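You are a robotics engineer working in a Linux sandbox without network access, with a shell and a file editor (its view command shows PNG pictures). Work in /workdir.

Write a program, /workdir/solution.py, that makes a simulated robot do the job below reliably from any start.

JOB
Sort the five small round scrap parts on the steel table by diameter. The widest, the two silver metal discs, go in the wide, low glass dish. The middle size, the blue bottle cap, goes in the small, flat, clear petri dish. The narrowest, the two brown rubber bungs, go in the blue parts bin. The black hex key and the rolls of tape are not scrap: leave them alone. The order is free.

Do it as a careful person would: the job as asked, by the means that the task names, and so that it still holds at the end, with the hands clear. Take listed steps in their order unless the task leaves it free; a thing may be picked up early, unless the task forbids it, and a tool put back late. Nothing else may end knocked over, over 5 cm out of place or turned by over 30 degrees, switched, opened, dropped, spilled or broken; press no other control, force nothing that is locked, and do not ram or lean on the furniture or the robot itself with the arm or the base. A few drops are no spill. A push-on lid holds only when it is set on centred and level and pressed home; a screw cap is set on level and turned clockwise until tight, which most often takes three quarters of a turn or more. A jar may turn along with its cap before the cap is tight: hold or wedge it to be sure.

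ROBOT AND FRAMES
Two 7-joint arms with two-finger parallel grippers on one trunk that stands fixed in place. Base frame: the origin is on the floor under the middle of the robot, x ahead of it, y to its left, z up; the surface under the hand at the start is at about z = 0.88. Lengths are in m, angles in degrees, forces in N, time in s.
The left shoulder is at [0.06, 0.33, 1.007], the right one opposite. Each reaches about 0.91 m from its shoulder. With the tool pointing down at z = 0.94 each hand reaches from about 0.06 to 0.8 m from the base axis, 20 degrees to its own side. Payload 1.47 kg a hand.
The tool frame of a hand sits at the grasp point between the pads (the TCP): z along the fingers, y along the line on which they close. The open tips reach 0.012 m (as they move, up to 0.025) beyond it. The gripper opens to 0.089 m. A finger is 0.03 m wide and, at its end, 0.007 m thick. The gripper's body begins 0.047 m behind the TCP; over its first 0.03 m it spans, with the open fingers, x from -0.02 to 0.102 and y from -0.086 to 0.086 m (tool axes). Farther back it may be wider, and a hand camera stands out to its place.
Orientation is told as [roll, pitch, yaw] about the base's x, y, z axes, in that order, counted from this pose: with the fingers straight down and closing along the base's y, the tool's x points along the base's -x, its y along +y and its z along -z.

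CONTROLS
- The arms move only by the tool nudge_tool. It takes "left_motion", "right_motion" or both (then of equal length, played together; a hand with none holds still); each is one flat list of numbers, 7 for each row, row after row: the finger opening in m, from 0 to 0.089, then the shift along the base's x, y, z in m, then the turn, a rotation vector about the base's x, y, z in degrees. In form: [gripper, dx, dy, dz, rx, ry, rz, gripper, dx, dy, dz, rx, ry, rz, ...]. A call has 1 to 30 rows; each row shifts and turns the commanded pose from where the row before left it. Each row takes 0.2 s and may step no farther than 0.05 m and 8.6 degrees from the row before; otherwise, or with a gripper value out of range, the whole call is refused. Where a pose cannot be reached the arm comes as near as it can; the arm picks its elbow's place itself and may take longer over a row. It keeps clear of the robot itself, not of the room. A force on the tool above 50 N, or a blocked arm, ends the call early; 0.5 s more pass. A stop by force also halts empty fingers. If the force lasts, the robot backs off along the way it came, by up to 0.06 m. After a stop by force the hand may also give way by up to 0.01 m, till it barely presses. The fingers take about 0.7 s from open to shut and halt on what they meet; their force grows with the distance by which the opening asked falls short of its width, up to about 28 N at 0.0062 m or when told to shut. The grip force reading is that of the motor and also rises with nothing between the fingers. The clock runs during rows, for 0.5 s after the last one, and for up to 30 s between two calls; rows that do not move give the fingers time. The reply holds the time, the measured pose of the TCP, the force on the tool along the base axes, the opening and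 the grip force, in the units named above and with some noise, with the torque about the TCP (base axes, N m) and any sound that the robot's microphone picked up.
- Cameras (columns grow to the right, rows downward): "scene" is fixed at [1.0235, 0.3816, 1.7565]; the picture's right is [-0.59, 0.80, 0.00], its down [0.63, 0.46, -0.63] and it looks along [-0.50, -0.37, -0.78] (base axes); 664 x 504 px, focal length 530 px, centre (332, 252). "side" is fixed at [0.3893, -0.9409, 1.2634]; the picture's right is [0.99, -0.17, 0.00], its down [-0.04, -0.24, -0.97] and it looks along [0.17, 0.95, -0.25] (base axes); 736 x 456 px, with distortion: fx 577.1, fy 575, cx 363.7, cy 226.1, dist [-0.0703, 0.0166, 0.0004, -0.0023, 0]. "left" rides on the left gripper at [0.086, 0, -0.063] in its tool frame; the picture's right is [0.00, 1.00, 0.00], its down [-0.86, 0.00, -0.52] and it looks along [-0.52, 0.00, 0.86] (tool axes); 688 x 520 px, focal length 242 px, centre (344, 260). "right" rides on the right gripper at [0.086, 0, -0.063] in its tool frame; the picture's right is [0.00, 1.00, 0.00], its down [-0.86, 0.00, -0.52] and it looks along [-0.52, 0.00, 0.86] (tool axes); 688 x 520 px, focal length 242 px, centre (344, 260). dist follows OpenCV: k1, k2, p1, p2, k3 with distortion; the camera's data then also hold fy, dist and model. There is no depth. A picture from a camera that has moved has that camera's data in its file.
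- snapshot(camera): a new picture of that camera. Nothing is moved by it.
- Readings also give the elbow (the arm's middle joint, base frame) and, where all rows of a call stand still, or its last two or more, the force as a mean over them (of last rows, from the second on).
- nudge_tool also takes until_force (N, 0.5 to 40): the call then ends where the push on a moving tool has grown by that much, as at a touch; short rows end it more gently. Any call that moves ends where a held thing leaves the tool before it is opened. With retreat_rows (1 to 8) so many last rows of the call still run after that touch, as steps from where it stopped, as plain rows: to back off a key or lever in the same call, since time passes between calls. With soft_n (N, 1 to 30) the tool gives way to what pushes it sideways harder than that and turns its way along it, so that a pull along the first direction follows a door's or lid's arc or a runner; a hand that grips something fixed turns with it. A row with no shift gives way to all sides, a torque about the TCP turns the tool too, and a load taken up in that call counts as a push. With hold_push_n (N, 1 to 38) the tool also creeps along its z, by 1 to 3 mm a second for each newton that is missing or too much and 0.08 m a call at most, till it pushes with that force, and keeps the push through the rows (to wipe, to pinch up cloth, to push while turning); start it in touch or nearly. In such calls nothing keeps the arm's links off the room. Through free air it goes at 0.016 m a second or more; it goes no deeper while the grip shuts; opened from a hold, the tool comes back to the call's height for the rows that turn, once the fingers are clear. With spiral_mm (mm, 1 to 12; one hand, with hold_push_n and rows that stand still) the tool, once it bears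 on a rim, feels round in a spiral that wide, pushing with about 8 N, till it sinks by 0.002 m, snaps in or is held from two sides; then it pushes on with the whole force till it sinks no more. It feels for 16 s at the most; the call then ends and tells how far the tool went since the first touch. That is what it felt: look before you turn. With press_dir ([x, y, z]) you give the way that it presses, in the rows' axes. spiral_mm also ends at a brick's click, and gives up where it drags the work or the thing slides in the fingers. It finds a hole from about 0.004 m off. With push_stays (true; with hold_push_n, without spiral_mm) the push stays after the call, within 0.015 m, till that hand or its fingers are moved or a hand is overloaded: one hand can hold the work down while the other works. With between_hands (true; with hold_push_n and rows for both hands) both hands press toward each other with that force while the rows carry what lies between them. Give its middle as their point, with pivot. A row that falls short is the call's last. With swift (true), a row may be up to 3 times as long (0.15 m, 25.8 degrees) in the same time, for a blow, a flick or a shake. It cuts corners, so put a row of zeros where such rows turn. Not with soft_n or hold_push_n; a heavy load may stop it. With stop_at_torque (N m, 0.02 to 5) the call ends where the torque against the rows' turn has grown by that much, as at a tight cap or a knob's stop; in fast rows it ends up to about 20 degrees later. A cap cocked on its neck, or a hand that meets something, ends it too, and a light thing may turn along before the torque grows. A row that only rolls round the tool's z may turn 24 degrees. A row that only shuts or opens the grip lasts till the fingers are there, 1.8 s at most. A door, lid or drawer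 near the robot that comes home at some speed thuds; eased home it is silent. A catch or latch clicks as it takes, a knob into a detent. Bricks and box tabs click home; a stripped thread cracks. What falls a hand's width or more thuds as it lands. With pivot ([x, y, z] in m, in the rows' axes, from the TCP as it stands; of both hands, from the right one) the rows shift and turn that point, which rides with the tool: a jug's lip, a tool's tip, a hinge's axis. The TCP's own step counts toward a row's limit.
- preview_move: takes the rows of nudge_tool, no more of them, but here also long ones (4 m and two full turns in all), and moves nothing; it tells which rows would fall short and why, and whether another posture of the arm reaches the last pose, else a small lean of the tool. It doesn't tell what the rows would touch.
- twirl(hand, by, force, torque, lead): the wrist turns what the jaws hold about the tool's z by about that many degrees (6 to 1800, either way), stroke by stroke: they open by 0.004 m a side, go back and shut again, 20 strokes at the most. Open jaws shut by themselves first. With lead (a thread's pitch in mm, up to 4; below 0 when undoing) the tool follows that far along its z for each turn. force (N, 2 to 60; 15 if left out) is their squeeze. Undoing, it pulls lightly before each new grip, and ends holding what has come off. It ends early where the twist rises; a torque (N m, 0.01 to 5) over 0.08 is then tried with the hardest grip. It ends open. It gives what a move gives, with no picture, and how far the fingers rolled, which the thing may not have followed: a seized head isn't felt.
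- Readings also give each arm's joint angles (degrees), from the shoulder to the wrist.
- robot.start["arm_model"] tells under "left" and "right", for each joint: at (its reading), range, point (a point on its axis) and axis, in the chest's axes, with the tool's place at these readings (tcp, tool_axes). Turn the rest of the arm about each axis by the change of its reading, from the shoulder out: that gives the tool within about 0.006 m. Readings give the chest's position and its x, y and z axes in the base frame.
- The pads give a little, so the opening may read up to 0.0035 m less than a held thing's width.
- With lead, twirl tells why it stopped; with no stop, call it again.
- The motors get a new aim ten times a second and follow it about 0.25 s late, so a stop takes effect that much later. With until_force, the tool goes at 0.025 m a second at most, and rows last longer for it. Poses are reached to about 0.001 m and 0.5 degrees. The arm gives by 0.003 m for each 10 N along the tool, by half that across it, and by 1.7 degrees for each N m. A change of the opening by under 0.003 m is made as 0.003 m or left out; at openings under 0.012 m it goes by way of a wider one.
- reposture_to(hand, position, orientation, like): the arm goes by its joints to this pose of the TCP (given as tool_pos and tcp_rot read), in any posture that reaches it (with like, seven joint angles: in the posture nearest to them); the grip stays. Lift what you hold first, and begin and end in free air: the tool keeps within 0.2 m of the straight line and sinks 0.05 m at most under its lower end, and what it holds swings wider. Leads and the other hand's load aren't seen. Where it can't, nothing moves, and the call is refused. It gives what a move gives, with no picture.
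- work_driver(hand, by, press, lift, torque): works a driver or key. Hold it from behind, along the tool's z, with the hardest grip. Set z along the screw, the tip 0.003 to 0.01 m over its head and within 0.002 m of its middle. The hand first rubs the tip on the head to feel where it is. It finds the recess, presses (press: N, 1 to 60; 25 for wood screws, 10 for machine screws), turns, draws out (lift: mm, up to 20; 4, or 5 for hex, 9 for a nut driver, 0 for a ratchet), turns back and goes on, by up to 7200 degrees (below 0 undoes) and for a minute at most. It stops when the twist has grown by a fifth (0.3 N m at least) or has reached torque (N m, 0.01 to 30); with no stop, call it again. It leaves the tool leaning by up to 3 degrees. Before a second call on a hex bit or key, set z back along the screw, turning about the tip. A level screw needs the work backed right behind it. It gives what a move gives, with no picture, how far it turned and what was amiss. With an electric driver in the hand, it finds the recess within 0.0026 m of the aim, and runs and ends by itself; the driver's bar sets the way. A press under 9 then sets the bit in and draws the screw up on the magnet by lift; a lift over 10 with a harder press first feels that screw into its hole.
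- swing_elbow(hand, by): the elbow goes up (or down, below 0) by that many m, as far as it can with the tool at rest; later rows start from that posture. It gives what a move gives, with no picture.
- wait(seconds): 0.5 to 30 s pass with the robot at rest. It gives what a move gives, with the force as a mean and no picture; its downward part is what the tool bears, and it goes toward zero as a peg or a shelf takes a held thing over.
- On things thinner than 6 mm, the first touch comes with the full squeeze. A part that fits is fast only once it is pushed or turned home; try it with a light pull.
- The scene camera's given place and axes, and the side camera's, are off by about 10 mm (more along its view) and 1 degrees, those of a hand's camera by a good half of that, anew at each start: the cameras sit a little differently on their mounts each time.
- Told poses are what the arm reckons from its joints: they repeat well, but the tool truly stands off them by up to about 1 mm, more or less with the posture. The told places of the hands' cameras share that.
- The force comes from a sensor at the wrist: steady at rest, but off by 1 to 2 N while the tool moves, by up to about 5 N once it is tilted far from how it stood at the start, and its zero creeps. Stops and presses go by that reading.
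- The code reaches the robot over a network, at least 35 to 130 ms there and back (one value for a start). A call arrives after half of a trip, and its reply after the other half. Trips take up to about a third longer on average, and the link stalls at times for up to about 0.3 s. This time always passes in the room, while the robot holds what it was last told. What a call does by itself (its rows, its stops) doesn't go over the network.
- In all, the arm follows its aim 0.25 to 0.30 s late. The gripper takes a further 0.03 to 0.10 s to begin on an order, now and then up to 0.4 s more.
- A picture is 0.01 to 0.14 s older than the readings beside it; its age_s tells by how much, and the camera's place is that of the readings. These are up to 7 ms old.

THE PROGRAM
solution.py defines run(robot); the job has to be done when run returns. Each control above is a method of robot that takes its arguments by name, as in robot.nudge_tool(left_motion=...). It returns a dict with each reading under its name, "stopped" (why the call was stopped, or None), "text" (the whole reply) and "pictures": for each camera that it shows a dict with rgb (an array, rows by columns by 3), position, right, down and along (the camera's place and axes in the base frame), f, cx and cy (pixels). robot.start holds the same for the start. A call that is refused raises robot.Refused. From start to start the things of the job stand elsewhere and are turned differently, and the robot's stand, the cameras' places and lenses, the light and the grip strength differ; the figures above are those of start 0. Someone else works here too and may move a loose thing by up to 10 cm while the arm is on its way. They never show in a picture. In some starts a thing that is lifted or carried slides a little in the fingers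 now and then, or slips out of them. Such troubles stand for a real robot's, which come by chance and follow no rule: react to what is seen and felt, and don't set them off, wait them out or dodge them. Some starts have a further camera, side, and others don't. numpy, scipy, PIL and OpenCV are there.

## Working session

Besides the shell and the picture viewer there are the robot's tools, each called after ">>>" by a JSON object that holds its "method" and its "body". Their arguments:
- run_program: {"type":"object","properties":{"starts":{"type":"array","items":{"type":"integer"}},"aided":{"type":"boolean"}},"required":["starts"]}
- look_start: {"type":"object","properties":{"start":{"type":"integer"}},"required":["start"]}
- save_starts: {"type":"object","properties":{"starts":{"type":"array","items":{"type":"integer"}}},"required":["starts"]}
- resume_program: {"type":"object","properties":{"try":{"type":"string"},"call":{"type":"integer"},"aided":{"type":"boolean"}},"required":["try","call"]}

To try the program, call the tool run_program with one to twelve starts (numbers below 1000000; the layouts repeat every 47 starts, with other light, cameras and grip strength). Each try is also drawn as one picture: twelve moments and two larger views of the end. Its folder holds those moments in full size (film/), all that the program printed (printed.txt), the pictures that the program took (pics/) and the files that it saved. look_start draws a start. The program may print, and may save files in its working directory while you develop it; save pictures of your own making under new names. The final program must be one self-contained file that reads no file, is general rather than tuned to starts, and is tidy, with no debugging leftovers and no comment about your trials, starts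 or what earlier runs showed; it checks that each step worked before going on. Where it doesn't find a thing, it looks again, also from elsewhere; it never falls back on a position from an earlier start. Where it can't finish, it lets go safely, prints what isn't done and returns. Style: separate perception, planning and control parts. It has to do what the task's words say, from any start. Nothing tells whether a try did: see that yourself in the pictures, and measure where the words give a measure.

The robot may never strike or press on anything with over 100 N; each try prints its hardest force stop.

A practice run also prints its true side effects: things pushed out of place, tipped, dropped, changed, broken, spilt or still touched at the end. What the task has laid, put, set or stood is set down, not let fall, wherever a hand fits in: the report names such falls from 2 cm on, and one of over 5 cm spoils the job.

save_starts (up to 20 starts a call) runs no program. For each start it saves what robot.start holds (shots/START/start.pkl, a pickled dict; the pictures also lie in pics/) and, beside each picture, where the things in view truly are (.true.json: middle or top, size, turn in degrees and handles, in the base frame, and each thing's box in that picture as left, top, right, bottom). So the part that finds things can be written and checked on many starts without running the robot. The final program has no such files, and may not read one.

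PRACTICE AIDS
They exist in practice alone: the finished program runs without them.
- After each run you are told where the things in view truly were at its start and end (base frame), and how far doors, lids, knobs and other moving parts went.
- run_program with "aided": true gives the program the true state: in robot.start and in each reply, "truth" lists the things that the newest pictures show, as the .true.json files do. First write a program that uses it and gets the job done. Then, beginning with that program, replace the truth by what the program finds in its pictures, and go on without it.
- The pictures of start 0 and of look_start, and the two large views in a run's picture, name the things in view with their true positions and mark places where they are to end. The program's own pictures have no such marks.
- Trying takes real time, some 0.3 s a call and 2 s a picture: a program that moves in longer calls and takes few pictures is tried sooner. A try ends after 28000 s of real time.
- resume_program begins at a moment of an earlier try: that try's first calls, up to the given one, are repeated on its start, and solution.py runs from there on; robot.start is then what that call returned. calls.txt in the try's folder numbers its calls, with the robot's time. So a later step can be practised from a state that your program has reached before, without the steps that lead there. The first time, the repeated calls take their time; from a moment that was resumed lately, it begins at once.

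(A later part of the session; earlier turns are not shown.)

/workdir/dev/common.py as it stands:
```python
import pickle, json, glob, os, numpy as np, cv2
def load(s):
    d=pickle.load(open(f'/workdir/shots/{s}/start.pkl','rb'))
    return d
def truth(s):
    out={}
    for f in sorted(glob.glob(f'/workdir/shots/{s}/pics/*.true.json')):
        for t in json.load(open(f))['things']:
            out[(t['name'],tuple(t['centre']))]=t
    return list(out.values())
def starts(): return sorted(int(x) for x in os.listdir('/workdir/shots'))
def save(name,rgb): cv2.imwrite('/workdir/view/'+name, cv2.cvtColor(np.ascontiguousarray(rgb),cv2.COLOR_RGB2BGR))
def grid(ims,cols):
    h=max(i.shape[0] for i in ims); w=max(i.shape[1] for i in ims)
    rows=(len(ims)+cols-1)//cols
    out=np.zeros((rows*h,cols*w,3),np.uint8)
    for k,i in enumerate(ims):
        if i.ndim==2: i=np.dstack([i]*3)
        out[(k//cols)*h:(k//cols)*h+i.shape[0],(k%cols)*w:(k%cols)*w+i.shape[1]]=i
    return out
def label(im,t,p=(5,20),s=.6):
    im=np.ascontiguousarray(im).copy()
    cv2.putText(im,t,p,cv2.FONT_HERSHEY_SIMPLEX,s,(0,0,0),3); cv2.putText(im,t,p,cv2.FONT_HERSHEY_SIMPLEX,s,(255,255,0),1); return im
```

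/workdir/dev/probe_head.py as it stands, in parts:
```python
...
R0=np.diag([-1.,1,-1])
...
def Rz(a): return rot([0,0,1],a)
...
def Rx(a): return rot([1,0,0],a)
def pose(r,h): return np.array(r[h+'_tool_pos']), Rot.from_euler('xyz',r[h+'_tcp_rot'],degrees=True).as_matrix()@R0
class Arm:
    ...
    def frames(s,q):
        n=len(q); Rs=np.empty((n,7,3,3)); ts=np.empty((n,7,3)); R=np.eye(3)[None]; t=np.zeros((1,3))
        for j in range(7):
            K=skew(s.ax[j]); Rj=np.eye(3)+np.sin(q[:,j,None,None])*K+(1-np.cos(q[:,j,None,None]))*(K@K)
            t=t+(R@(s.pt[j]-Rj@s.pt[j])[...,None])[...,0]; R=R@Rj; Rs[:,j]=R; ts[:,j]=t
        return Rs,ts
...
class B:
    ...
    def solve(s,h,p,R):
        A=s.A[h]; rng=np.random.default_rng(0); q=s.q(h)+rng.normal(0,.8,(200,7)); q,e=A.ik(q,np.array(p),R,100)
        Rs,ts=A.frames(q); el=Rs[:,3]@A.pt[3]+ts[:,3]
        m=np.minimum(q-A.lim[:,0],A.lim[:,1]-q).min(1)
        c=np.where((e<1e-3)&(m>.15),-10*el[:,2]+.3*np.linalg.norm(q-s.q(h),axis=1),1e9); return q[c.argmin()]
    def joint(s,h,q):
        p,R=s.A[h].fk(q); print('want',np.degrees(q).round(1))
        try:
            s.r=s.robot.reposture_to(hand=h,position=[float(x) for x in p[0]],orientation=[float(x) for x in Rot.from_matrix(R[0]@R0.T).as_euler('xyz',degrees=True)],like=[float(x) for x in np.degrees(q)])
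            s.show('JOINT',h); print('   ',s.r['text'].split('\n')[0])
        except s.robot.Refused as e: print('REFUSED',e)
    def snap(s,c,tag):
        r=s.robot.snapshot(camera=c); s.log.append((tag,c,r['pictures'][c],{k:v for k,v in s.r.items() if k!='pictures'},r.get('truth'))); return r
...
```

>>> {"method": "run_program", "body": {"starts": [0], "aided": true}}

```text
start 0: the program ran to its end; ended at 118 s after 108 calls; force stops 0; side effects: none; picture: runs/004_start0/film.png
truly, at the start (base frame, m): blank flange middle [0.65, 0.297, 0.89], turned -45.0 degrees; crystallising dish middle [0.491, 0.18, 0.922], turned -45.0 degrees; blank flange middle [0.656, -0.037, 0.89], turned -118.0 degrees; cap middle [0.453, -0.014, 0.893], turned -45.0 degrees; petri dish middle [0.477, -0.147, 0.887], turned -99.0 degrees; rubber bung middle [0.552, 0.0, 0.895], turned -45.0 degrees; parts bin middle [0.833, 0.044, 0.942], turned 35.0 degrees; rubber bung middle [0.505, -0.321, 0.895], turned -32.0 degrees; lab wipes box middle [0.474, 0.469, 1.051], turned -56.0 degrees
truly, at the end (base frame, m): blank flange middle [0.65, 0.297, 0.89], turned -45.0 degrees; crystallising dish middle [0.491, 0.18, 0.922], turned -45.0 degrees; blank flange middle [0.656, -0.039, 0.89], turned -119.0 degrees; cap middle [0.452, -0.014, 0.893], turned -46.0 degrees; petri dish middle [0.477, -0.147, 0.887], turned -99.0 degrees; rubber bung middle [0.552, 0.0, 0.895], turned -45.0 degrees; parts bin middle [0.833, 0.044, 0.942], turned 35.0 degrees; rubber bung middle [0.505, -0.321, 0.895], turned -32.0 degrees; masking tape roll middle [0.7, -0.255, 0.904], turned -45.0 degrees; calculator middle [0.869, -0.314, 0.89], turned -65.0 degrees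; lab wipes box middle [0.474, 0.469, 1.051], turned -56.0 degrees; hex key middle [0.778, 0.255, 0.882], turned -45.0 degrees
[34.8, 23.5, -1.3, 83.7, 0.5, 72.5, 33.6] gap 0.0703 0.0 F [0.0, -0.4, 0.6]
GO right 96.7 None [0.453, -0.0138, 0.9789] [-0.4, -0.2, 179.9] [37.8, 6.1, 0.8, 107.7, 0.4, 66.1, 38.6] gap 0.0703 0.0 F [-0.4, 0.4, 0.6]
GO right 99.7 None [0.4532, -0.0135, 0.9173] [0.2, -0.1, 179.9] [37.7, 9.6, 1.2, 113.7, -0.3, 56.9, 39.1] gap 0.0703 0.1 F [-0.1, -0.5, 0.4]
GRIP right 101.5 None [0.4533, -0.0134, 0.9176] [0.1, -0.1, 179.9] [37.7, 9.5, 1.2, 113.7, -0.3, 56.9, 39.1] gap 0.0464 27.4 F [0.0, -0.3, 0.4]
GO right 102.3 None [0.4531, -0.0154, 0.9363] [0.2, -0.1, 179.9] [37.6, 8.2, 1.2, 112.1, -0.3, 59.9, 39.0] gap 0.0464 28.0 F [-0.1, -0.1, -0.3]
GO right 103.8 None [0.4528, -0.014, 0.9177] [-0.1, 0.3, 179.9] [37.6, 9.1, 1.3, 114.3, -0.4, 56.3, 39.2] gap 0.0464 27.6 F [0.1, 0.0, 0.7]
GRIP right 105.0 None [0.4527, -0.0141, 0.9176] [-0.1, 0.3, 179.9] [37.6, 9.1, 1.3, 114.3, -0.4, 56.3, 39.2] gap 0.0699 0.0 F [0.0, -0.2, 0.2]
GO right 105.9 None [0.4535, -0.0133, 0.9088] [0.2, -0.1, -179.6] [37.5, 10.3, 1.4, 114.2, -0.4, 55.7, 38.7] gap 0.0699 0.0 F [0.1, -0.4, 0.4]
GRIP right 107.6 None [0.4537, -0.0132, 0.9092] [0.1, -0.1, -179.6] [37.5, 10.2, 1.4, 114.2, -0.4, 55.7, 38.7] gap 0.0464 28.1 F [-0.1, -0.3, 0.6]
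GO right 108.5 None [0.4521, -0.0147, 0.9288] [0.2, -0.1, 179.9] [37.4, 8.6, 1.5, 113.0, -0.3, 58.7, 39.1] gap 0.0464 27.5 F [0.2, -0.2, 0.0]
GO right 109.9 None [0.4536, -0.0137, 0.909] [-0.1, 0.2, 179.9] [37.4, 9.9, 1.5, 114.7, -0.4, 55.1, 39.2] gap 0.0464 28.1 F [0.1, 0.0, 1.2]
GRIP right 110.9 None [0.4536, -0.0137, 0.9089] [-0.1, 0.2, 179.9] [37.4, 9.9, 1.5, 114.7, -0.4, 55.1, 39.2] gap 0.0699 0.0 F [0.0, -0.4, 0.4]
GO right 111.9 None [0.4528, -0.0139, 0.9796] [-0.1, 0.2, 179.9] [37.0, 5.9, 1.9, 107.9, -0.3, 66.0, 39.1] gap 0.0699 0.1 F [0.2, -0.4, 0.0]
GO right 113.3 None [0.5603, -0.1098, 0.9806] [-0.3, -0.5, -179.7] [27.1, 14.6, -4.0, 96.3, 1.6, 69.5, 22.4] gap 0.03 0.1 F [-0.3, 0.3, 0.7]
GO right 114.3 None [0.5601, -0.1096, 0.9199] [0.2, 0.5, 179.7] [27.4, 16.7, -3.8, 103.7, 0.8, 59.3, 23.6] gap 0.03 0.1 F [0.1, 0.0, 0.6]
GO right 116.2 stopped in row 7 (right hand): the force on the tool changed by as much as was asked; the commanded pose now lies on the row's line, as far along as the tool got [0.5602, -0.1097, 0.9052] [0.1, -0.2, 179.7] [27.0, 18.0, -3.7, 104.3, 1.3, 58.0, 23.2] gap 0.03 0.0 F [-0.1, -0.7, 1.0]
GO right 117.7 None [0.5596, -0.1102, 1.049] [0.0, 0.0, -179.8] [26.5, 13.4, -3.2, 86.7, 0.8, 79.9, 23.0] gap 0.03 0.0 F [-0.1, -0.2, -0.1]
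```

```bash
cd /workdir/runs/004_start0; grep -E "want|JOINT|REF" printed.txt | cut -c1-200; grep -E "GRIP|stopped" printed.txt | sed -E 's/\[[^]]*\] \[[^]]*\] gap/gap/' | cut -c1-220 | head -24; cd ../../dev; python3 -c "
from common import *
L=pickle.load(open('../runs/004_start0/log.pkl','rb'))
sel=[l for l in L if l[0][0]=='y' or (l[0]=='p1' and l[1]=='side')]
save('a.png',grid([label(l[2]['rgb'],l[0]) for l in sel],3))
"
```

```text
want [ 15.6 -21.9  -4.5 116.9  57.6  77.5  91.6]
JOINT right 7.0 None [0.4201, -0.0698, 1.2198] [0.0, -58.8, 90.0] [16.8, -21.8, -5.3, 116.8, 57.2, 77.2, 91.9] gap 0.0889 0.0 F [0.1, -0.1, 0.2]
want [ 49.3  -8.9 -18.4  87.3  -2.9 101.1  36.1]
JOINT left 22.8 None [0.4189, 0.1393, 1.1994] [0.0, 0.0, -174.2] [48.7, -8.9, -17.9, 87.3, -2.8, 101.1, 36.3] gap 0.0885 0.1 F [-0.1, 0.1, 0.0]
want [ 55.   -8.9 -24.1  87.3  -2.9 101.1  36.1]
JOINT left 23.6 None [0.4213, 0.1413, 1.1974] [0.4, -0.6, -174.3] [48.4, -8.6, -18.4, 87.3, -2.1, 101.1, 35.4] gap 0.0885 0.2 F [0.0, 0.1, -0.1]
want [ 55.  -14.6 -24.1  87.3  -2.9 101.1  36.1]
JOINT left 24.6 None [0.409, 0.1578, 1.2325] [5.5, 1.9, -174.4] [55.9, -14.7, -24.8, 87.2, -2.9, 101.3, 36.3] gap 0.0885 0.1 F [-0.4, 0.2, 0.2]
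want [ 55.  -14.6 -24.1  87.3  -2.9 101.1 -49.8]
JOINT left 27.0 None [0.41, 0.1581, 1.232] [-1.8, 5.5, 99.6] [54.8, -14.6, -24.0, 87.3, -2.9, 101.1, -49.8] gap 0.0885 0.1 F [0.1, 0.1, -0.1]
want [ 55.  -14.6 -24.1  87.3  -2.9 101.1  36.1]
JOINT left 29.5 None [0.4095, 0.1584, 1.2329] [5.5, 2.2, -174.2] [55.7, -14.8, -24.7, 87.3, -3.1, 101.1, 36.4] gap 0.0885 0.0 F [-0.2, 0.0, 0.3]
want [23.1 -7.4  1.5 94.8  0.2 92.5 24.6]
JOINT right 31.7 None [0.4498, -0.1502, 1.1499] [-0.2, 0.0, -179.8] [22.7, -7.4, 1.8, 94.9, 0.4, 92.4, 24.2] gap 0.0889 0.1 F [-0.1, 0.1, 0.3]
GRIP left 11.4 None [0.4197, 0.1399, 1.0999] gap 0.0361 0.0 F [0.1, 0.2, 0.1]
GRIP right 41.7 None [0.6562, -0.0374, 0.922] gap 0.0239 28.0 F [0.1, 0.1, 0.1]
GRIP right 45.4 None [0.6557, -0.0377, 0.9203] gap 0.0695 0.0 F [-0.1, -0.1, 0.2]
GRIP right 47.4 None [0.6566, -0.0369, 0.9153] gap 0.0236 27.7 F [-0.2, -0.2, 0.4]
GO right 50.8 stopped in row 1 (right hand): the force on the tool changed by as much as was asked; the commanded pose now lies on the row's line, as far along as the tool got [0.6557, -0.0376, 0.9152] gap 0.0236 27.9 F 
GRIP right 52.8 None [0.6554, -0.0377, 0.9163] gap 0.0699 0.1 F [-0.4, -0.2, 0.1]
GRIP right 54.8 None [0.6565, -0.0373, 0.9114] gap 0.0236 28.0 F [-0.6, -0.7, 2.1]
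GRIP right 58.4 None [0.6563, -0.0377, 0.9106] gap 0.0695 0.0 F [-0.4, -0.5, 0.2]
GRIP right 60.4 None [0.6561, -0.0366, 0.9114] gap 0.0236 28.4 F [1.0, 0.4, 3.3]
GO right 63.2 stopped in row 1 (right hand): the force on the tool changed by as much as was asked; the commanded pose now lies on the row's line, as far along as the tool got [0.6565, -0.0369, 0.9111] gap 0.0236 27.9 F 
GRIP right 64.4 None [0.6565, -0.037, 0.9112] gap 0.0703 0.1 F [-0.4, -0.2, 0.3]
GRIP right 66.8 None [0.6561, -0.0358, 0.9115] gap 0.0236 27.6 F [-3.0, -1.3, 9.2]
GO right 69.1 stopped in row 1 (right hand): the force on the tool changed by as much as was asked; the commanded pose now lies on the row's line, as far along as the tool got [0.6565, -0.0378, 0.9114] gap 0.0236 28.0 F 
GRIP right 70.3 None [0.6559, -0.0372, 0.9113] gap 0.0699 0.0 F [0.0, -0.3, 0.5]
GRIP right 78.2 None [0.5514, 0.0002, 0.9225] gap 0.0304 28.0 F [-0.4, -0.2, 0.2]
GRIP right 81.8 None [0.552, 0.0003, 0.9225] gap 0.0695 0.1 F [-0.3, -0.3, 0.4]
GRIP right 84.5 None [0.552, 0.0003, 0.9148] gap 0.0327 26.8 F [0.0, -0.3, 0.2]
GRIP right 88.1 None [0.5521, 0.0005, 0.9151] gap 0.0695 0.0 F [0.0, -0.4, 0.3]
GRIP right 90.2 None [0.5518, 0.0003, 0.9089] gap 0.0346 27.6 F [-0.7, -0.6, 2.5]
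GO right 93.0 stopped in row 1 (right hand): the force on the tool changed by as much as was asked; the commanded pose now lies on the row's line, as far along as the tool got [0.5519, 0.0006, 0.9091] gap 0.0346 28.1 F [
GRIP right 94.2 None [0.5519, 0.0006, 0.9091] gap 0.0703 0.0 F [0.0, -0.4, 0.4]
GRIP right 101.5 None [0.4533, -0.0134, 0.9176] gap 0.0464 27.4 F [0.0, -0.3, 0.4]
GRIP right 105.0 None [0.4527, -0.0141, 0.9176] gap 0.0699 0.0 F [0.0, -0.2, 0.2]
GRIP right 107.6 None [0.4537, -0.0132, 0.9092] gap 0.0464 28.1 F [-0.1, -0.3, 0.6]
```

View /workdir/view/a.png

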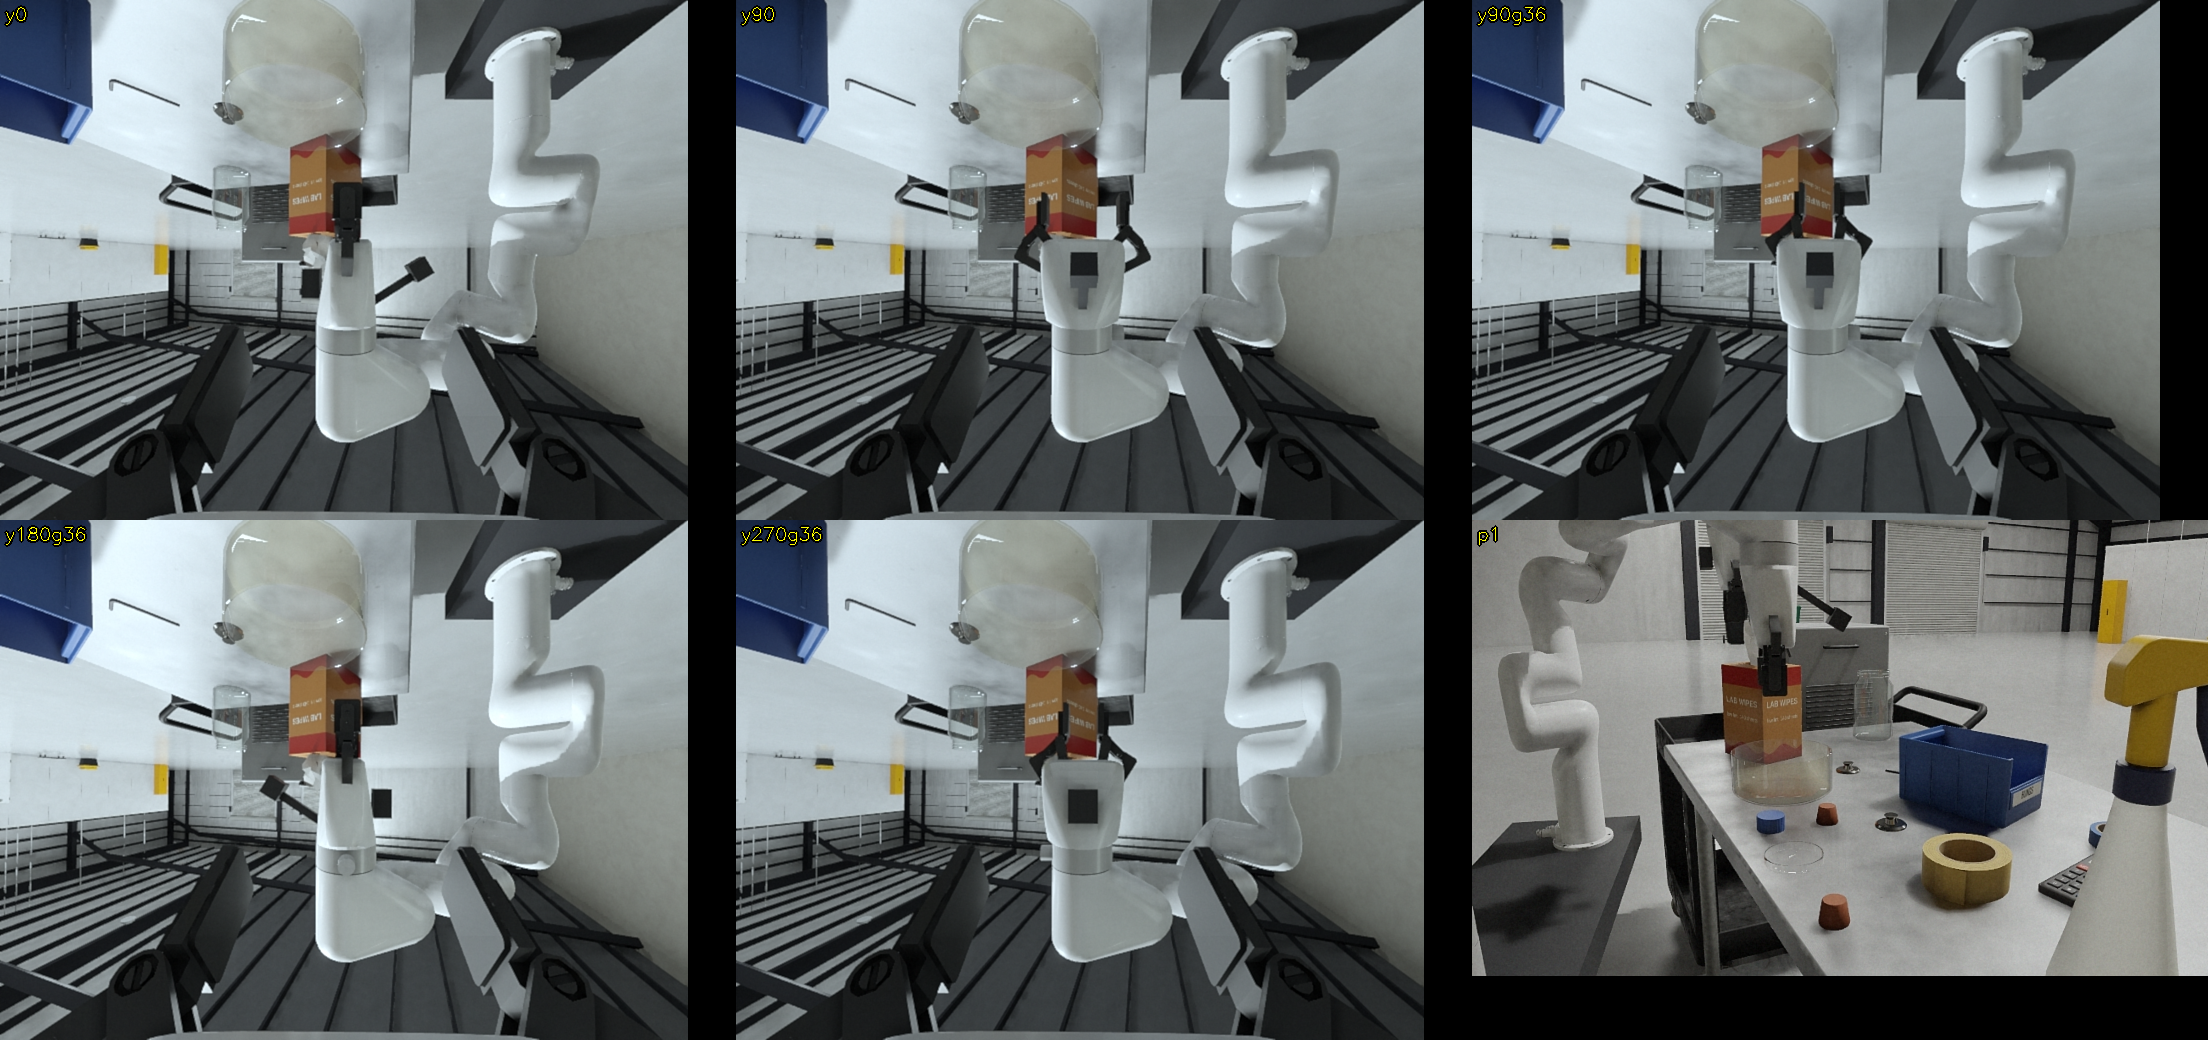

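```bash
cd /workdir/dev; cat >> common.py <<'E'
def proj(p,X):
    d=np.asarray(X,float)-p['position']; z=d@p['along']; x=(d@p['right'])/z; y=(d@p['down'])/z
    if 'dist' in p:
        k1,k2,p1,p2,k3=p['dist']; r2=x*x+y*y; s=1+k1*r2+k2*r2*r2+k3*r2**3
        x,y=x*s+2*p1*x*y+p2*(r2+2*x*x),y*s+p1*(r2+2*y*y)+2*p2*x*y
    return np.stack([p['cx']+p['f']*x,p['cy']+p.get('fy',p['f'])*y],-1)
def rect(p,o,ex,ey,xr,yr,res,g=0.02):
    xs=np.arange(xr[0],xr[1],res); ys=np.arange(yr[0],yr[1],res)
    X=np.asarray(o)+xs[None,:,None]*np.asarray(ex)+ys[:,None,None]*np.asarray(ey)
    uv=(proj(p,X)-.5).astype(np.float32); im=cv2.remap(p['rgb'],uv[...,0],uv[...,1],cv2.INTER_CUBIC)
    if g:
        o2=im.copy()
        for x in np.arange(np.ceil(xr[0]/g),xr[1]/g)*g: u=int(round((x-xr[0])/res)); cv2.line(o2,(u,0),(u,im.shape[0]),(0,255,0),1)
        for y in np.arange(np.ceil(yr[0]/g),yr[1]/g)*g: v=int(round((y-yr[0])/res)); cv2.line(o2,(0,v),(im.shape[1],v),(0,255,0),1)
        im=cv2.addWeighted(im,.7,o2,.3,0)
        for x in np.arange(np.ceil(xr[0]/g),xr[1]/g)*g: im=label(im,'%d'%round(x*100),(int((x-xr[0])/res)-6,12),.4)
        for y in np.arange(np.ceil(yr[0]/g),yr[1]/g)*g: im=label(im,'%d'%round(y*100),(0,int((y-yr[0])/res)+4),.4)
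    return im
E
python3 -c "
from common import *; from kin import *
L=pickle.load(open('../runs/004_start0/log.pkl','rb'))
ims=[]
for l in L:
    if l[0] in('y0','y90','y90g36','y180g36'):
        p,R=pose(l[3],'left'); ex=R[:,1] if '90' in l[0] else R[:,0]
        im=rect(l[2],p,ex,R[:,2],(-.13,.13),(-.31,.05),.0005)
        ims.append(label((255*(im/255.)**.7).astype(np.uint8),l[0],(30,40)))
save('a.png',grid(ims,4))
"
```

```text
(no output)
```

View /workdir/view/a.png

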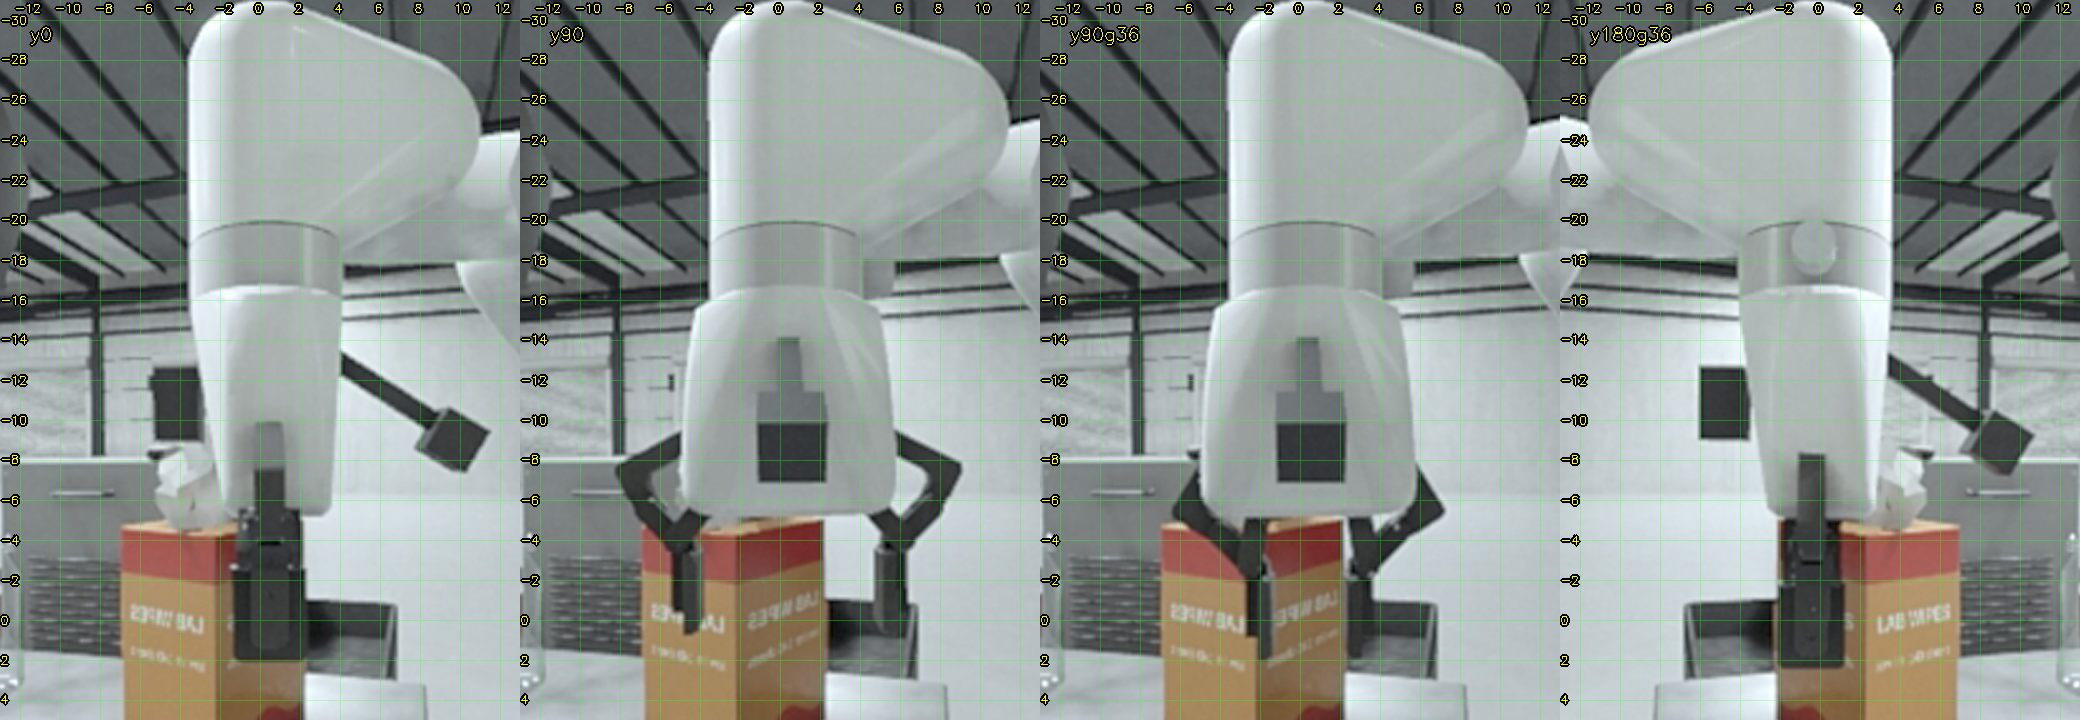

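```bash
cd /workdir; cat dev/probe_head.py > solution.py; cat >> solution.py <<'E'
def run(robot):
    b=B(robot)
    Rr=Rx(59)@Rz(90)@R0
    b.joint('right',b.solve('right',[0.30,-0.15,1.30],Rr))
    q=b.solve('right',[0.30,-0.15,1.45],Rz(25)@Rx(75)@Rz(90)@R0); b.joint('right',q)
    q0=b.q('left'); q1=np.radians([60,-10,0,30,0,20,0])
    for k in (.33,.66,1): b.joint('left',q0+(q1-q0)*k)
    for a in (60,20,-25,-70,-115,-160):
        q1[0]=np.radians(a); b.joint('left',q1); b.snap('right','t%d'%a)
    b.save()
E
```

```text
(no output)
```

>>> {"method": "run_program", "body": {"starts": [0]}}

```text
start 0: the program ran to its end; ended at 23 s after 17 calls; force stops 0; side effects: none; picture: runs/005_start0/film.png
truly, at the start (base frame, m): blank flange middle [0.65, 0.297, 0.89], turned -45.0 degrees; crystallising dish middle [0.491, 0.18, 0.922], turned -45.0 degrees; blank flange middle [0.656, -0.037, 0.89], turned -118.0 degrees; cap middle [0.453, -0.014, 0.893], turned -45.0 degrees; petri dish middle [0.477, -0.147, 0.887], turned -99.0 degrees; rubber bung middle [0.552, 0.0, 0.895], turned -45.0 degrees; parts bin middle [0.833, 0.044, 0.942], turned 35.0 degrees; rubber bung middle [0.505, -0.321, 0.895], turned -32.0 degrees; lab wipes box middle [0.474, 0.469, 1.051], turned -56.0 degrees
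truly, at the end (base frame, m): blank flange middle [0.65, 0.297, 0.89], turned -45.0 degrees; crystallising dish middle [0.491, 0.18, 0.922], turned -45.0 degrees; blank flange middle [0.656, -0.037, 0.89], turned -118.0 degrees; cap middle [0.453, -0.014, 0.893], turned -45.0 degrees; petri dish middle [0.477, -0.147, 0.887], turned -99.0 degrees; rubber bung middle [0.552, 0.0, 0.895], turned -45.0 degrees; parts bin middle [0.833, 0.044, 0.942], turned 35.0 degrees; rubber bung middle [0.505, -0.321, 0.895], turned -32.0 degrees
want [ -8.  -39.9  -1.9 116.6  59.8 105.   96.7]
JOINT right 6.0 None [0.2997, -0.1499, 1.2997] [0.0, -59.2, 90.0] [52.3, -17.7, -41.1, 91.2, -134.0, -87.7, -74.5] gap 0.0889 0.0 F [-0.1, -0.5, 0.5]
    time: 6.0
want [ -6.9  23.3  14.2  28.  -93.3 -95.  -52.6]
JOINT right 8.1 None [0.3478, -0.1039, 1.4828] [-85.5, -88.3, -176.5] [-6.8, 22.6, 13.5, 29.5, -92.6, -95.1, -53.2] gap 0.0889 0.1 F [-0.1, -0.1, 0.3]
    time: 8.1
want [ 70.8 -19.  -20.9  70.5  -8.4  80.  -91.9]
JOINT left 10.0 None [0.3898, 0.0611, 1.4553] [-47.1, -1.4, 43.0] [71.1, -19.2, -21.0, 70.6, -8.7, 79.9, -91.7] gap 0.0889 0.3 F [0.2, 0.5, 0.0]
    time: 10.0
want [ 65.5 -14.6 -10.6  50.5  -4.3  50.4 -46.6]
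JOINT left 11.6 None [0.3009, 0.0596, 1.7156] [-94.3, 43.5, 35.2] [64.1, -14.3, -10.0, 50.1, -3.1, 50.8, -47.1] gap 0.0889 0.1 F [-0.1, 0.3, -0.1]
    time: 11.6
want [ 60. -10.   0.  30.   0.  20.   0.]
JOINT left 13.3 None [0.1333, 0.2039, 1.8909] [179.8, 40.2, -60.1] [56.9, -10.0, 1.4, 29.9, 2.4, 20.3, -0.6] gap 0.0889 0.1 F [0.1, 0.0, -0.4]
    time: 13.3
want [ 60. -10.   0.  30.   0.  20.   0.]
JOINT left 14.1 None [0.1331, 0.2039, 1.8912] [179.9, 40.1, -60.0] [56.9, -9.8, 1.4, 29.7, 2.3, 20.3, -0.7] gap 0.0889 0.1 F [0.0, 0.0, -0.6]
    time: 14.1
want [ 20. -10.   0.  30.   0.  20.   0.]
JOINT left 15.7 None [0.197, 0.2811, 1.891] [179.8, 40.2, -20.2] [20.2, -9.5, -0.2, 28.9, -0.1, 20.8, 0.1] gap 0.0889 0.0 F [0.3, 0.2, -1.0]
    time: 15.7
want [-25. -10.   0.  30.   0.  20.   0.]
JOINT left 17.6 None [0.1916, 0.3923, 1.8911] [180.0, 39.8, 25.2] [-23.1, -10.2, -1.0, 30.4, -1.7, 19.5, 0.7] gap 0.0889 0.0 F [0.4, 0.1, -1.6]
    time: 17.6
want [-70. -10.   0.  30.   0.  20.   0.]
JOINT left 19.3 None [0.1093, 0.4673, 1.8908] [-179.9, 39.9, 70.1] [-66.9, -10.4, -1.5, 31.0, -2.5, 19.3, 0.9] gap 0.0889 0.2 F [0.1, 0.5, -1.2]
    time: 19.3
want [-115.  -10.    0.   30.    0.   20.    0.]
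JOINT left 21.0 None [-0.002, 0.4621, 1.8912] [-179.6, 39.8, 115.1] [-109.7, -9.9, -2.6, 30.0, -3.3, 19.8, 0.6] gap 0.0889 0.1 F [0.5, -0.5, -1.3]
    time: 21.0
want [-160.  -10.    0.   30.    0.   20.    0.]
JOINT left 22.7 None [-0.0773, 0.38, 1.8912] [179.9, 40.0, 160.1] [-154.2, -9.5, -2.6, 29.1, -5.5, 20.5, 2.3] gap 0.0889 0.1 F [0.3, -0.4, -0.6]
    time: 22.7
```

```bash
cd /workdir/dev; python3 -c "
from common import *; from kin import *
L=pickle.load(open('../runs/005_start0/log.pkl','rb'))
ims=[]
A=Arm(load(0),'left')
for l in L:
    p=l[2]; S=A.pt[0]; d=S-p['position']; d[2]=0; d/=np.linalg.norm(d); ex=np.cross(d,[0,0,1])
    q=np.radians(l[3]['left_joint angles']); R,t=A.frames(q[None])
    fw=R[0,0][:,0]; ang=np.degrees(np.arctan2(fw@d,fw@ex))
    im=rect(p,S,ex,[0,0,-1],(-.17,.17),(-.92,.08),.001)
    for j in (1,3,5,6):
        X=R[0,j]@A.pt[j]+t[0,j]; c=p['position']; k=((S-c)@d)/((X-c)@d); Y=c+k*(X-c)-S
        cv2.circle(im,(int((Y@ex+.17)*1000),int((.92-Y[2])*1000)),3,(255,0,0),-1)
    ims.append(label(im,l[0]+' fw %.0f'%ang,(30,40)))
save('a.png',grid(ims,6))
"
```

```text
(no output)
```

View /workdir/view/a.png

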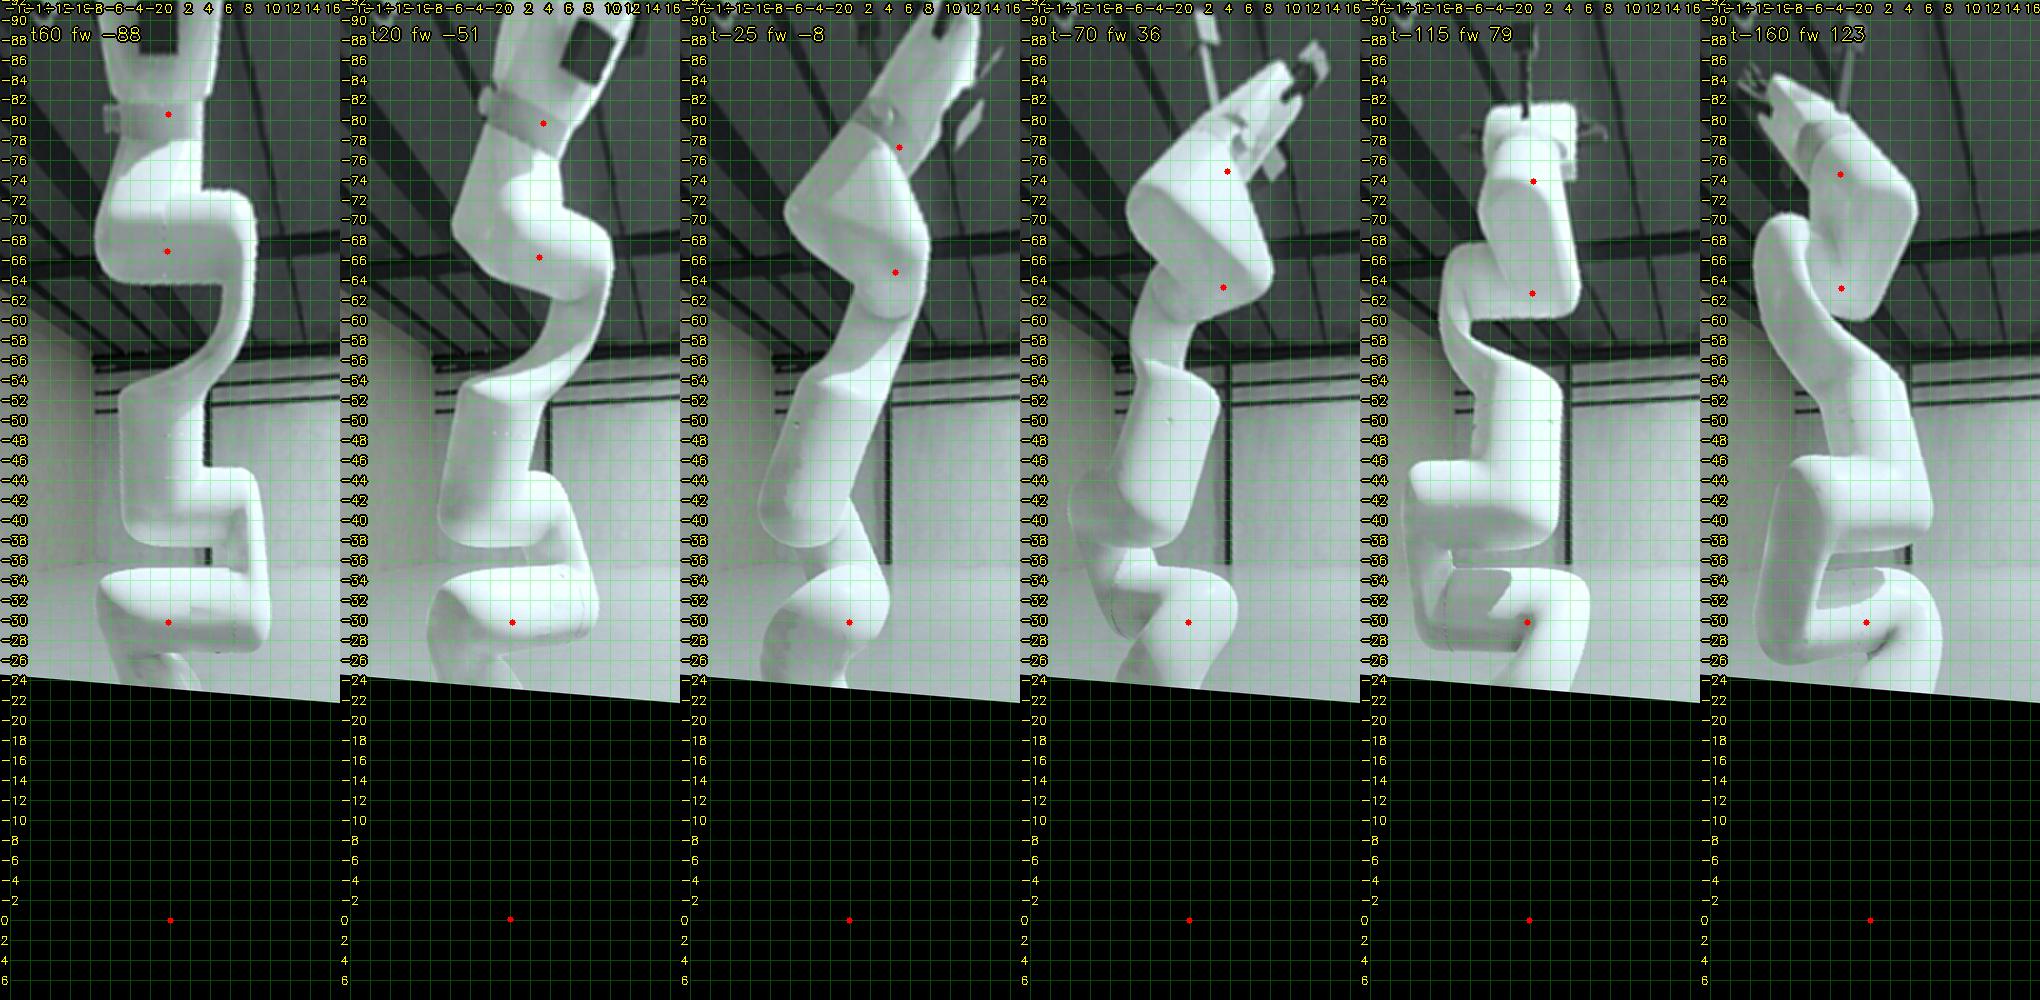

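```bash
cd /workdir/dev; cat > ov.py <<'E'
from common import *; from kin import *
LINKS=[(1,(0,0,0),(0,-.075,0),.05),(1,(0,-.075,0),(0,-.07,.11),.047),(1,(0,-.07,.11),(0,0,.11),.047),(1,(0,0,.11),(0,0,.19),.045),
(2,(0,0,.19),(.0525,-.028,.293),.045),(2,(.0525,-.028,.293),(.0525,.03,.293),.043),
(3,(.0525,.03,.293),(.0525,.068,.293),.043),(3,(.0525,.068,.293),(-.025,.06,.408),.042),(3,(-.025,.06,.408),(-.025,0,.408),.044),(3,(.03,.05,.33),(-.025,0,.408),.04),(3,(-.025,0,.408),(-.025,0,.47),.042),
(4,(-.025,0,.47),(-.025,0,.51),.041),(4,(-.025,0,.51),(-.025,.048,.58),.038),(4,(-.025,.048,.58),(-.025,.05,.6355),.04),(4,(-.025,.05,.6355),(-.025,0,.6355),.04),(4,(-.025,0,.51),(-.025,.03,.6355),.036),
(5,(-.025,-.022,.6355),(-.101,-.003,.615),.041),(5,(-.025,-.022,.6355),(-.101,-.003,.68),.04),(5,(-.101,0,.615),(-.101,0,.72),.04)]
def spheres(A,q,m):
    R,t=A.frames(q[None]); out=[]
    for j,a,b,r in LINKS:
        a=np.array(a)*[1,m,1]+A.pt[0]; b=np.array(b)*[1,m,1]+A.pt[0]
        for k in np.linspace(0,1,int(np.linalg.norm(b-a)/.025)+2): out.append([*(R[0,j]@(a+k*(b-a))+t[0,j]),r])
    return np.array(out)
def draw(p,S,sc=2):
    im=cv2.resize(p['rgb'],None,fx=sc,fy=sc,interpolation=cv2.INTER_CUBIC); m=np.zeros(im.shape[:2],np.uint8)
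    u=np.random.default_rng(0).normal(size=(400,3)); u/=np.linalg.norm(u,axis=1)[:,None]
    for s in S:
        if (s[:3]-p['position'])@p['along']>.1: cv2.fillConvexPoly(m,cv2.convexHull((proj(p,s[:3]+u*s[3])*sc).astype(np.int32)),1)
    cv2.drawContours(im,cv2.findContours(m,cv2.RETR_LIST,cv2.CHAIN_APPROX_NONE)[0],-1,(255,0,0),1); return im
if __name__=='__main__':
    L=pickle.load(open('../runs/005_start0/log.pkl','rb')); A=Arm(load(0),'left'); ims=[]
    for l in L:
        im=draw(l[2],spheres(A,np.radians(l[3]['left_joint angles']),1))[::-1,::-1][380:1000,540:860]; ims.append(im)
    top=grid(ims,6); ims=[]
    for s,c in((11,'scene'),(4,'scene'),(6,'scene')):
        d=load(s); S=np.vstack([spheres(Arm(d,h),np.radians(d[h+'_joint angles']),m) for h,m in(('left',1),('right',1))])
        ims.append(draw(d['pictures'][c],S)[:620,:640])
    save('a.png',np.vstack([top,grid(ims,3)]))
E
python3 ov.py
```

```text
(no output)
```

View /workdir/view/a.png

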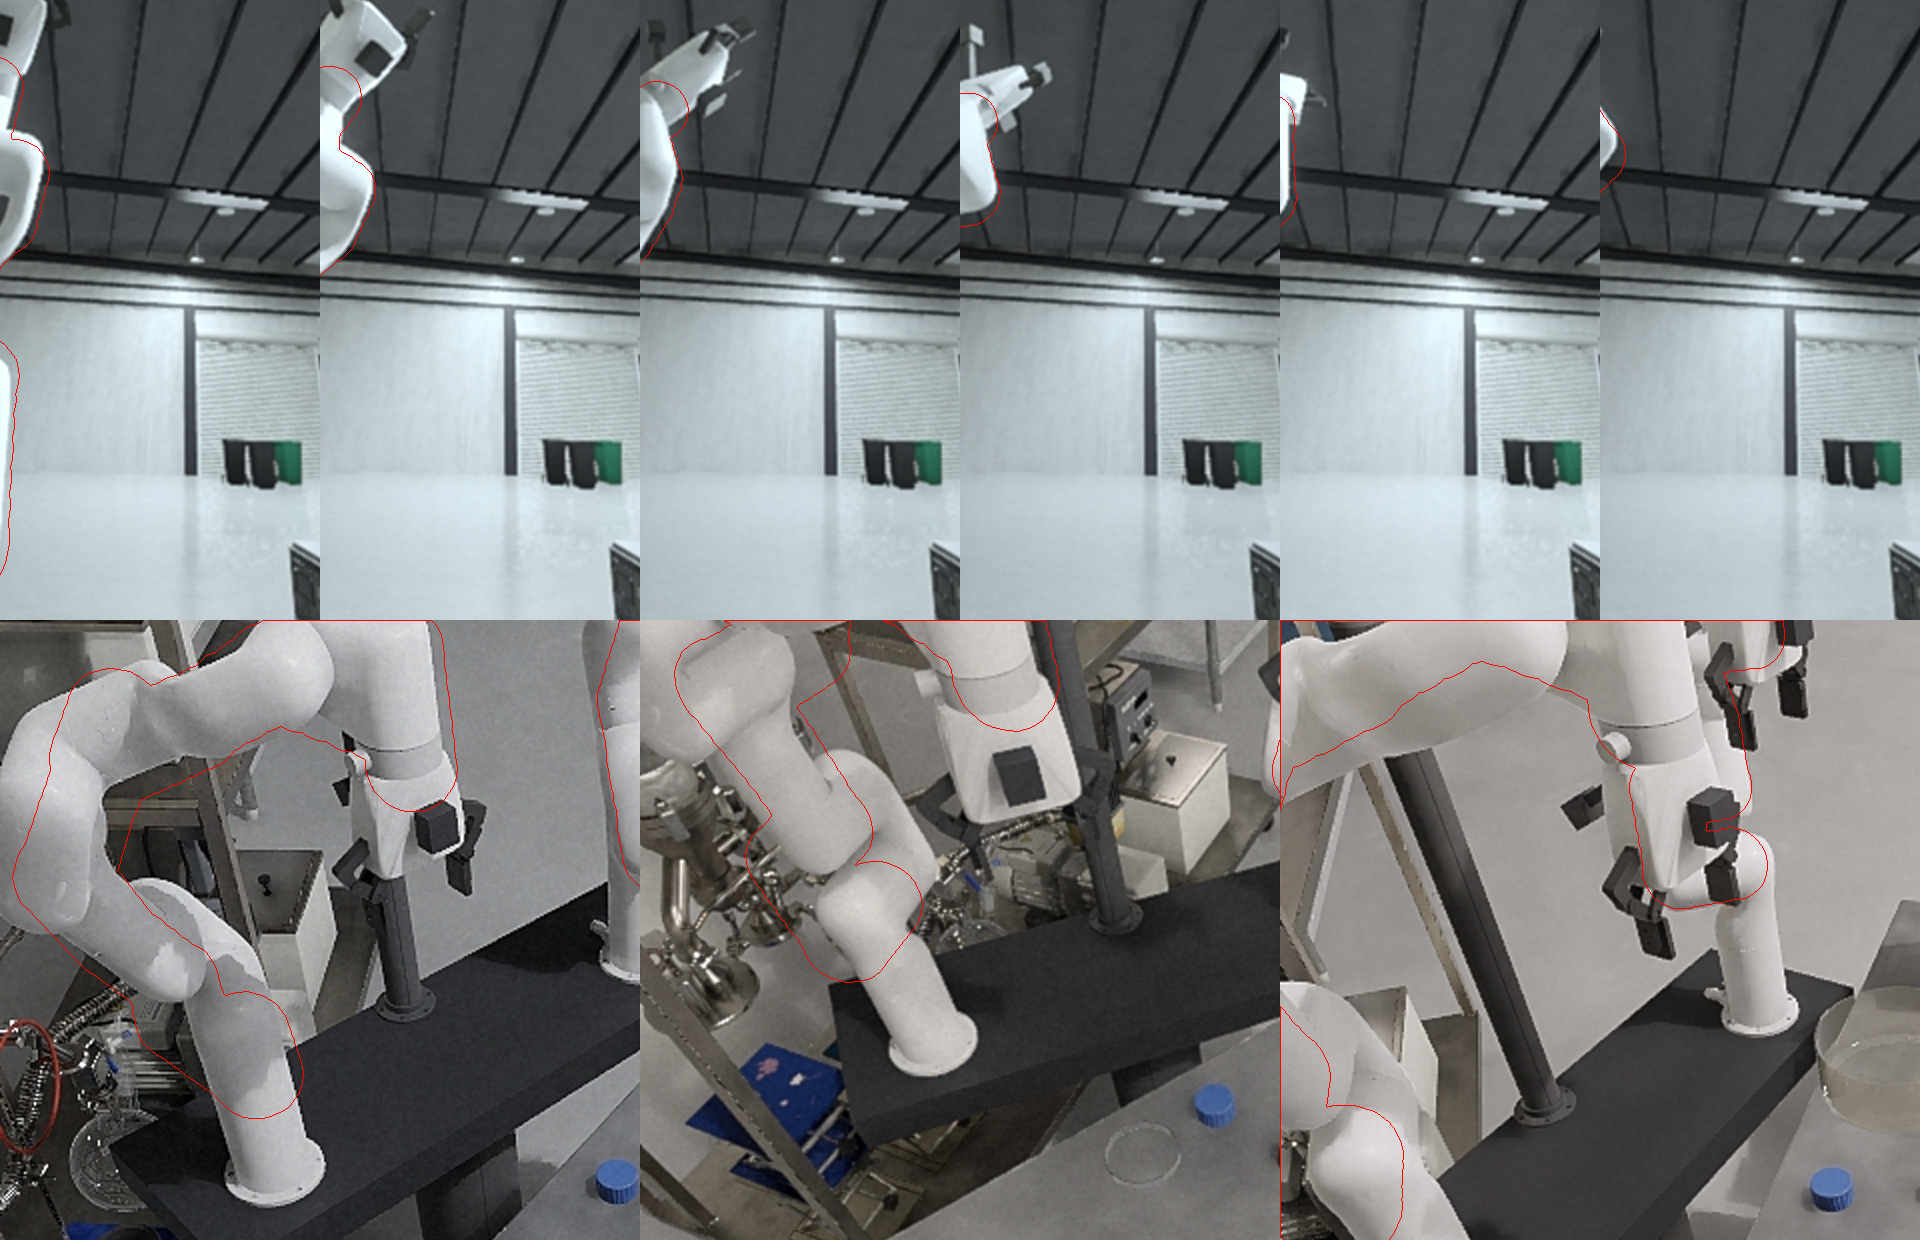

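```bash
cd /workdir/dev; sed -i "s/\[380:1000,540:860\]/[420:1040,330:650]/; s/('right',1)/('right',-1)/" ov.py; python3 ov.py; python3 -c "
import cv2; im=cv2.imread('../view/a.png'); cv2.imwrite('../view/a.png',cv2.resize(im,None,fx=.75,fy=.75,interpolation=cv2.INTER_AREA))"
```

```text
(no output)
```

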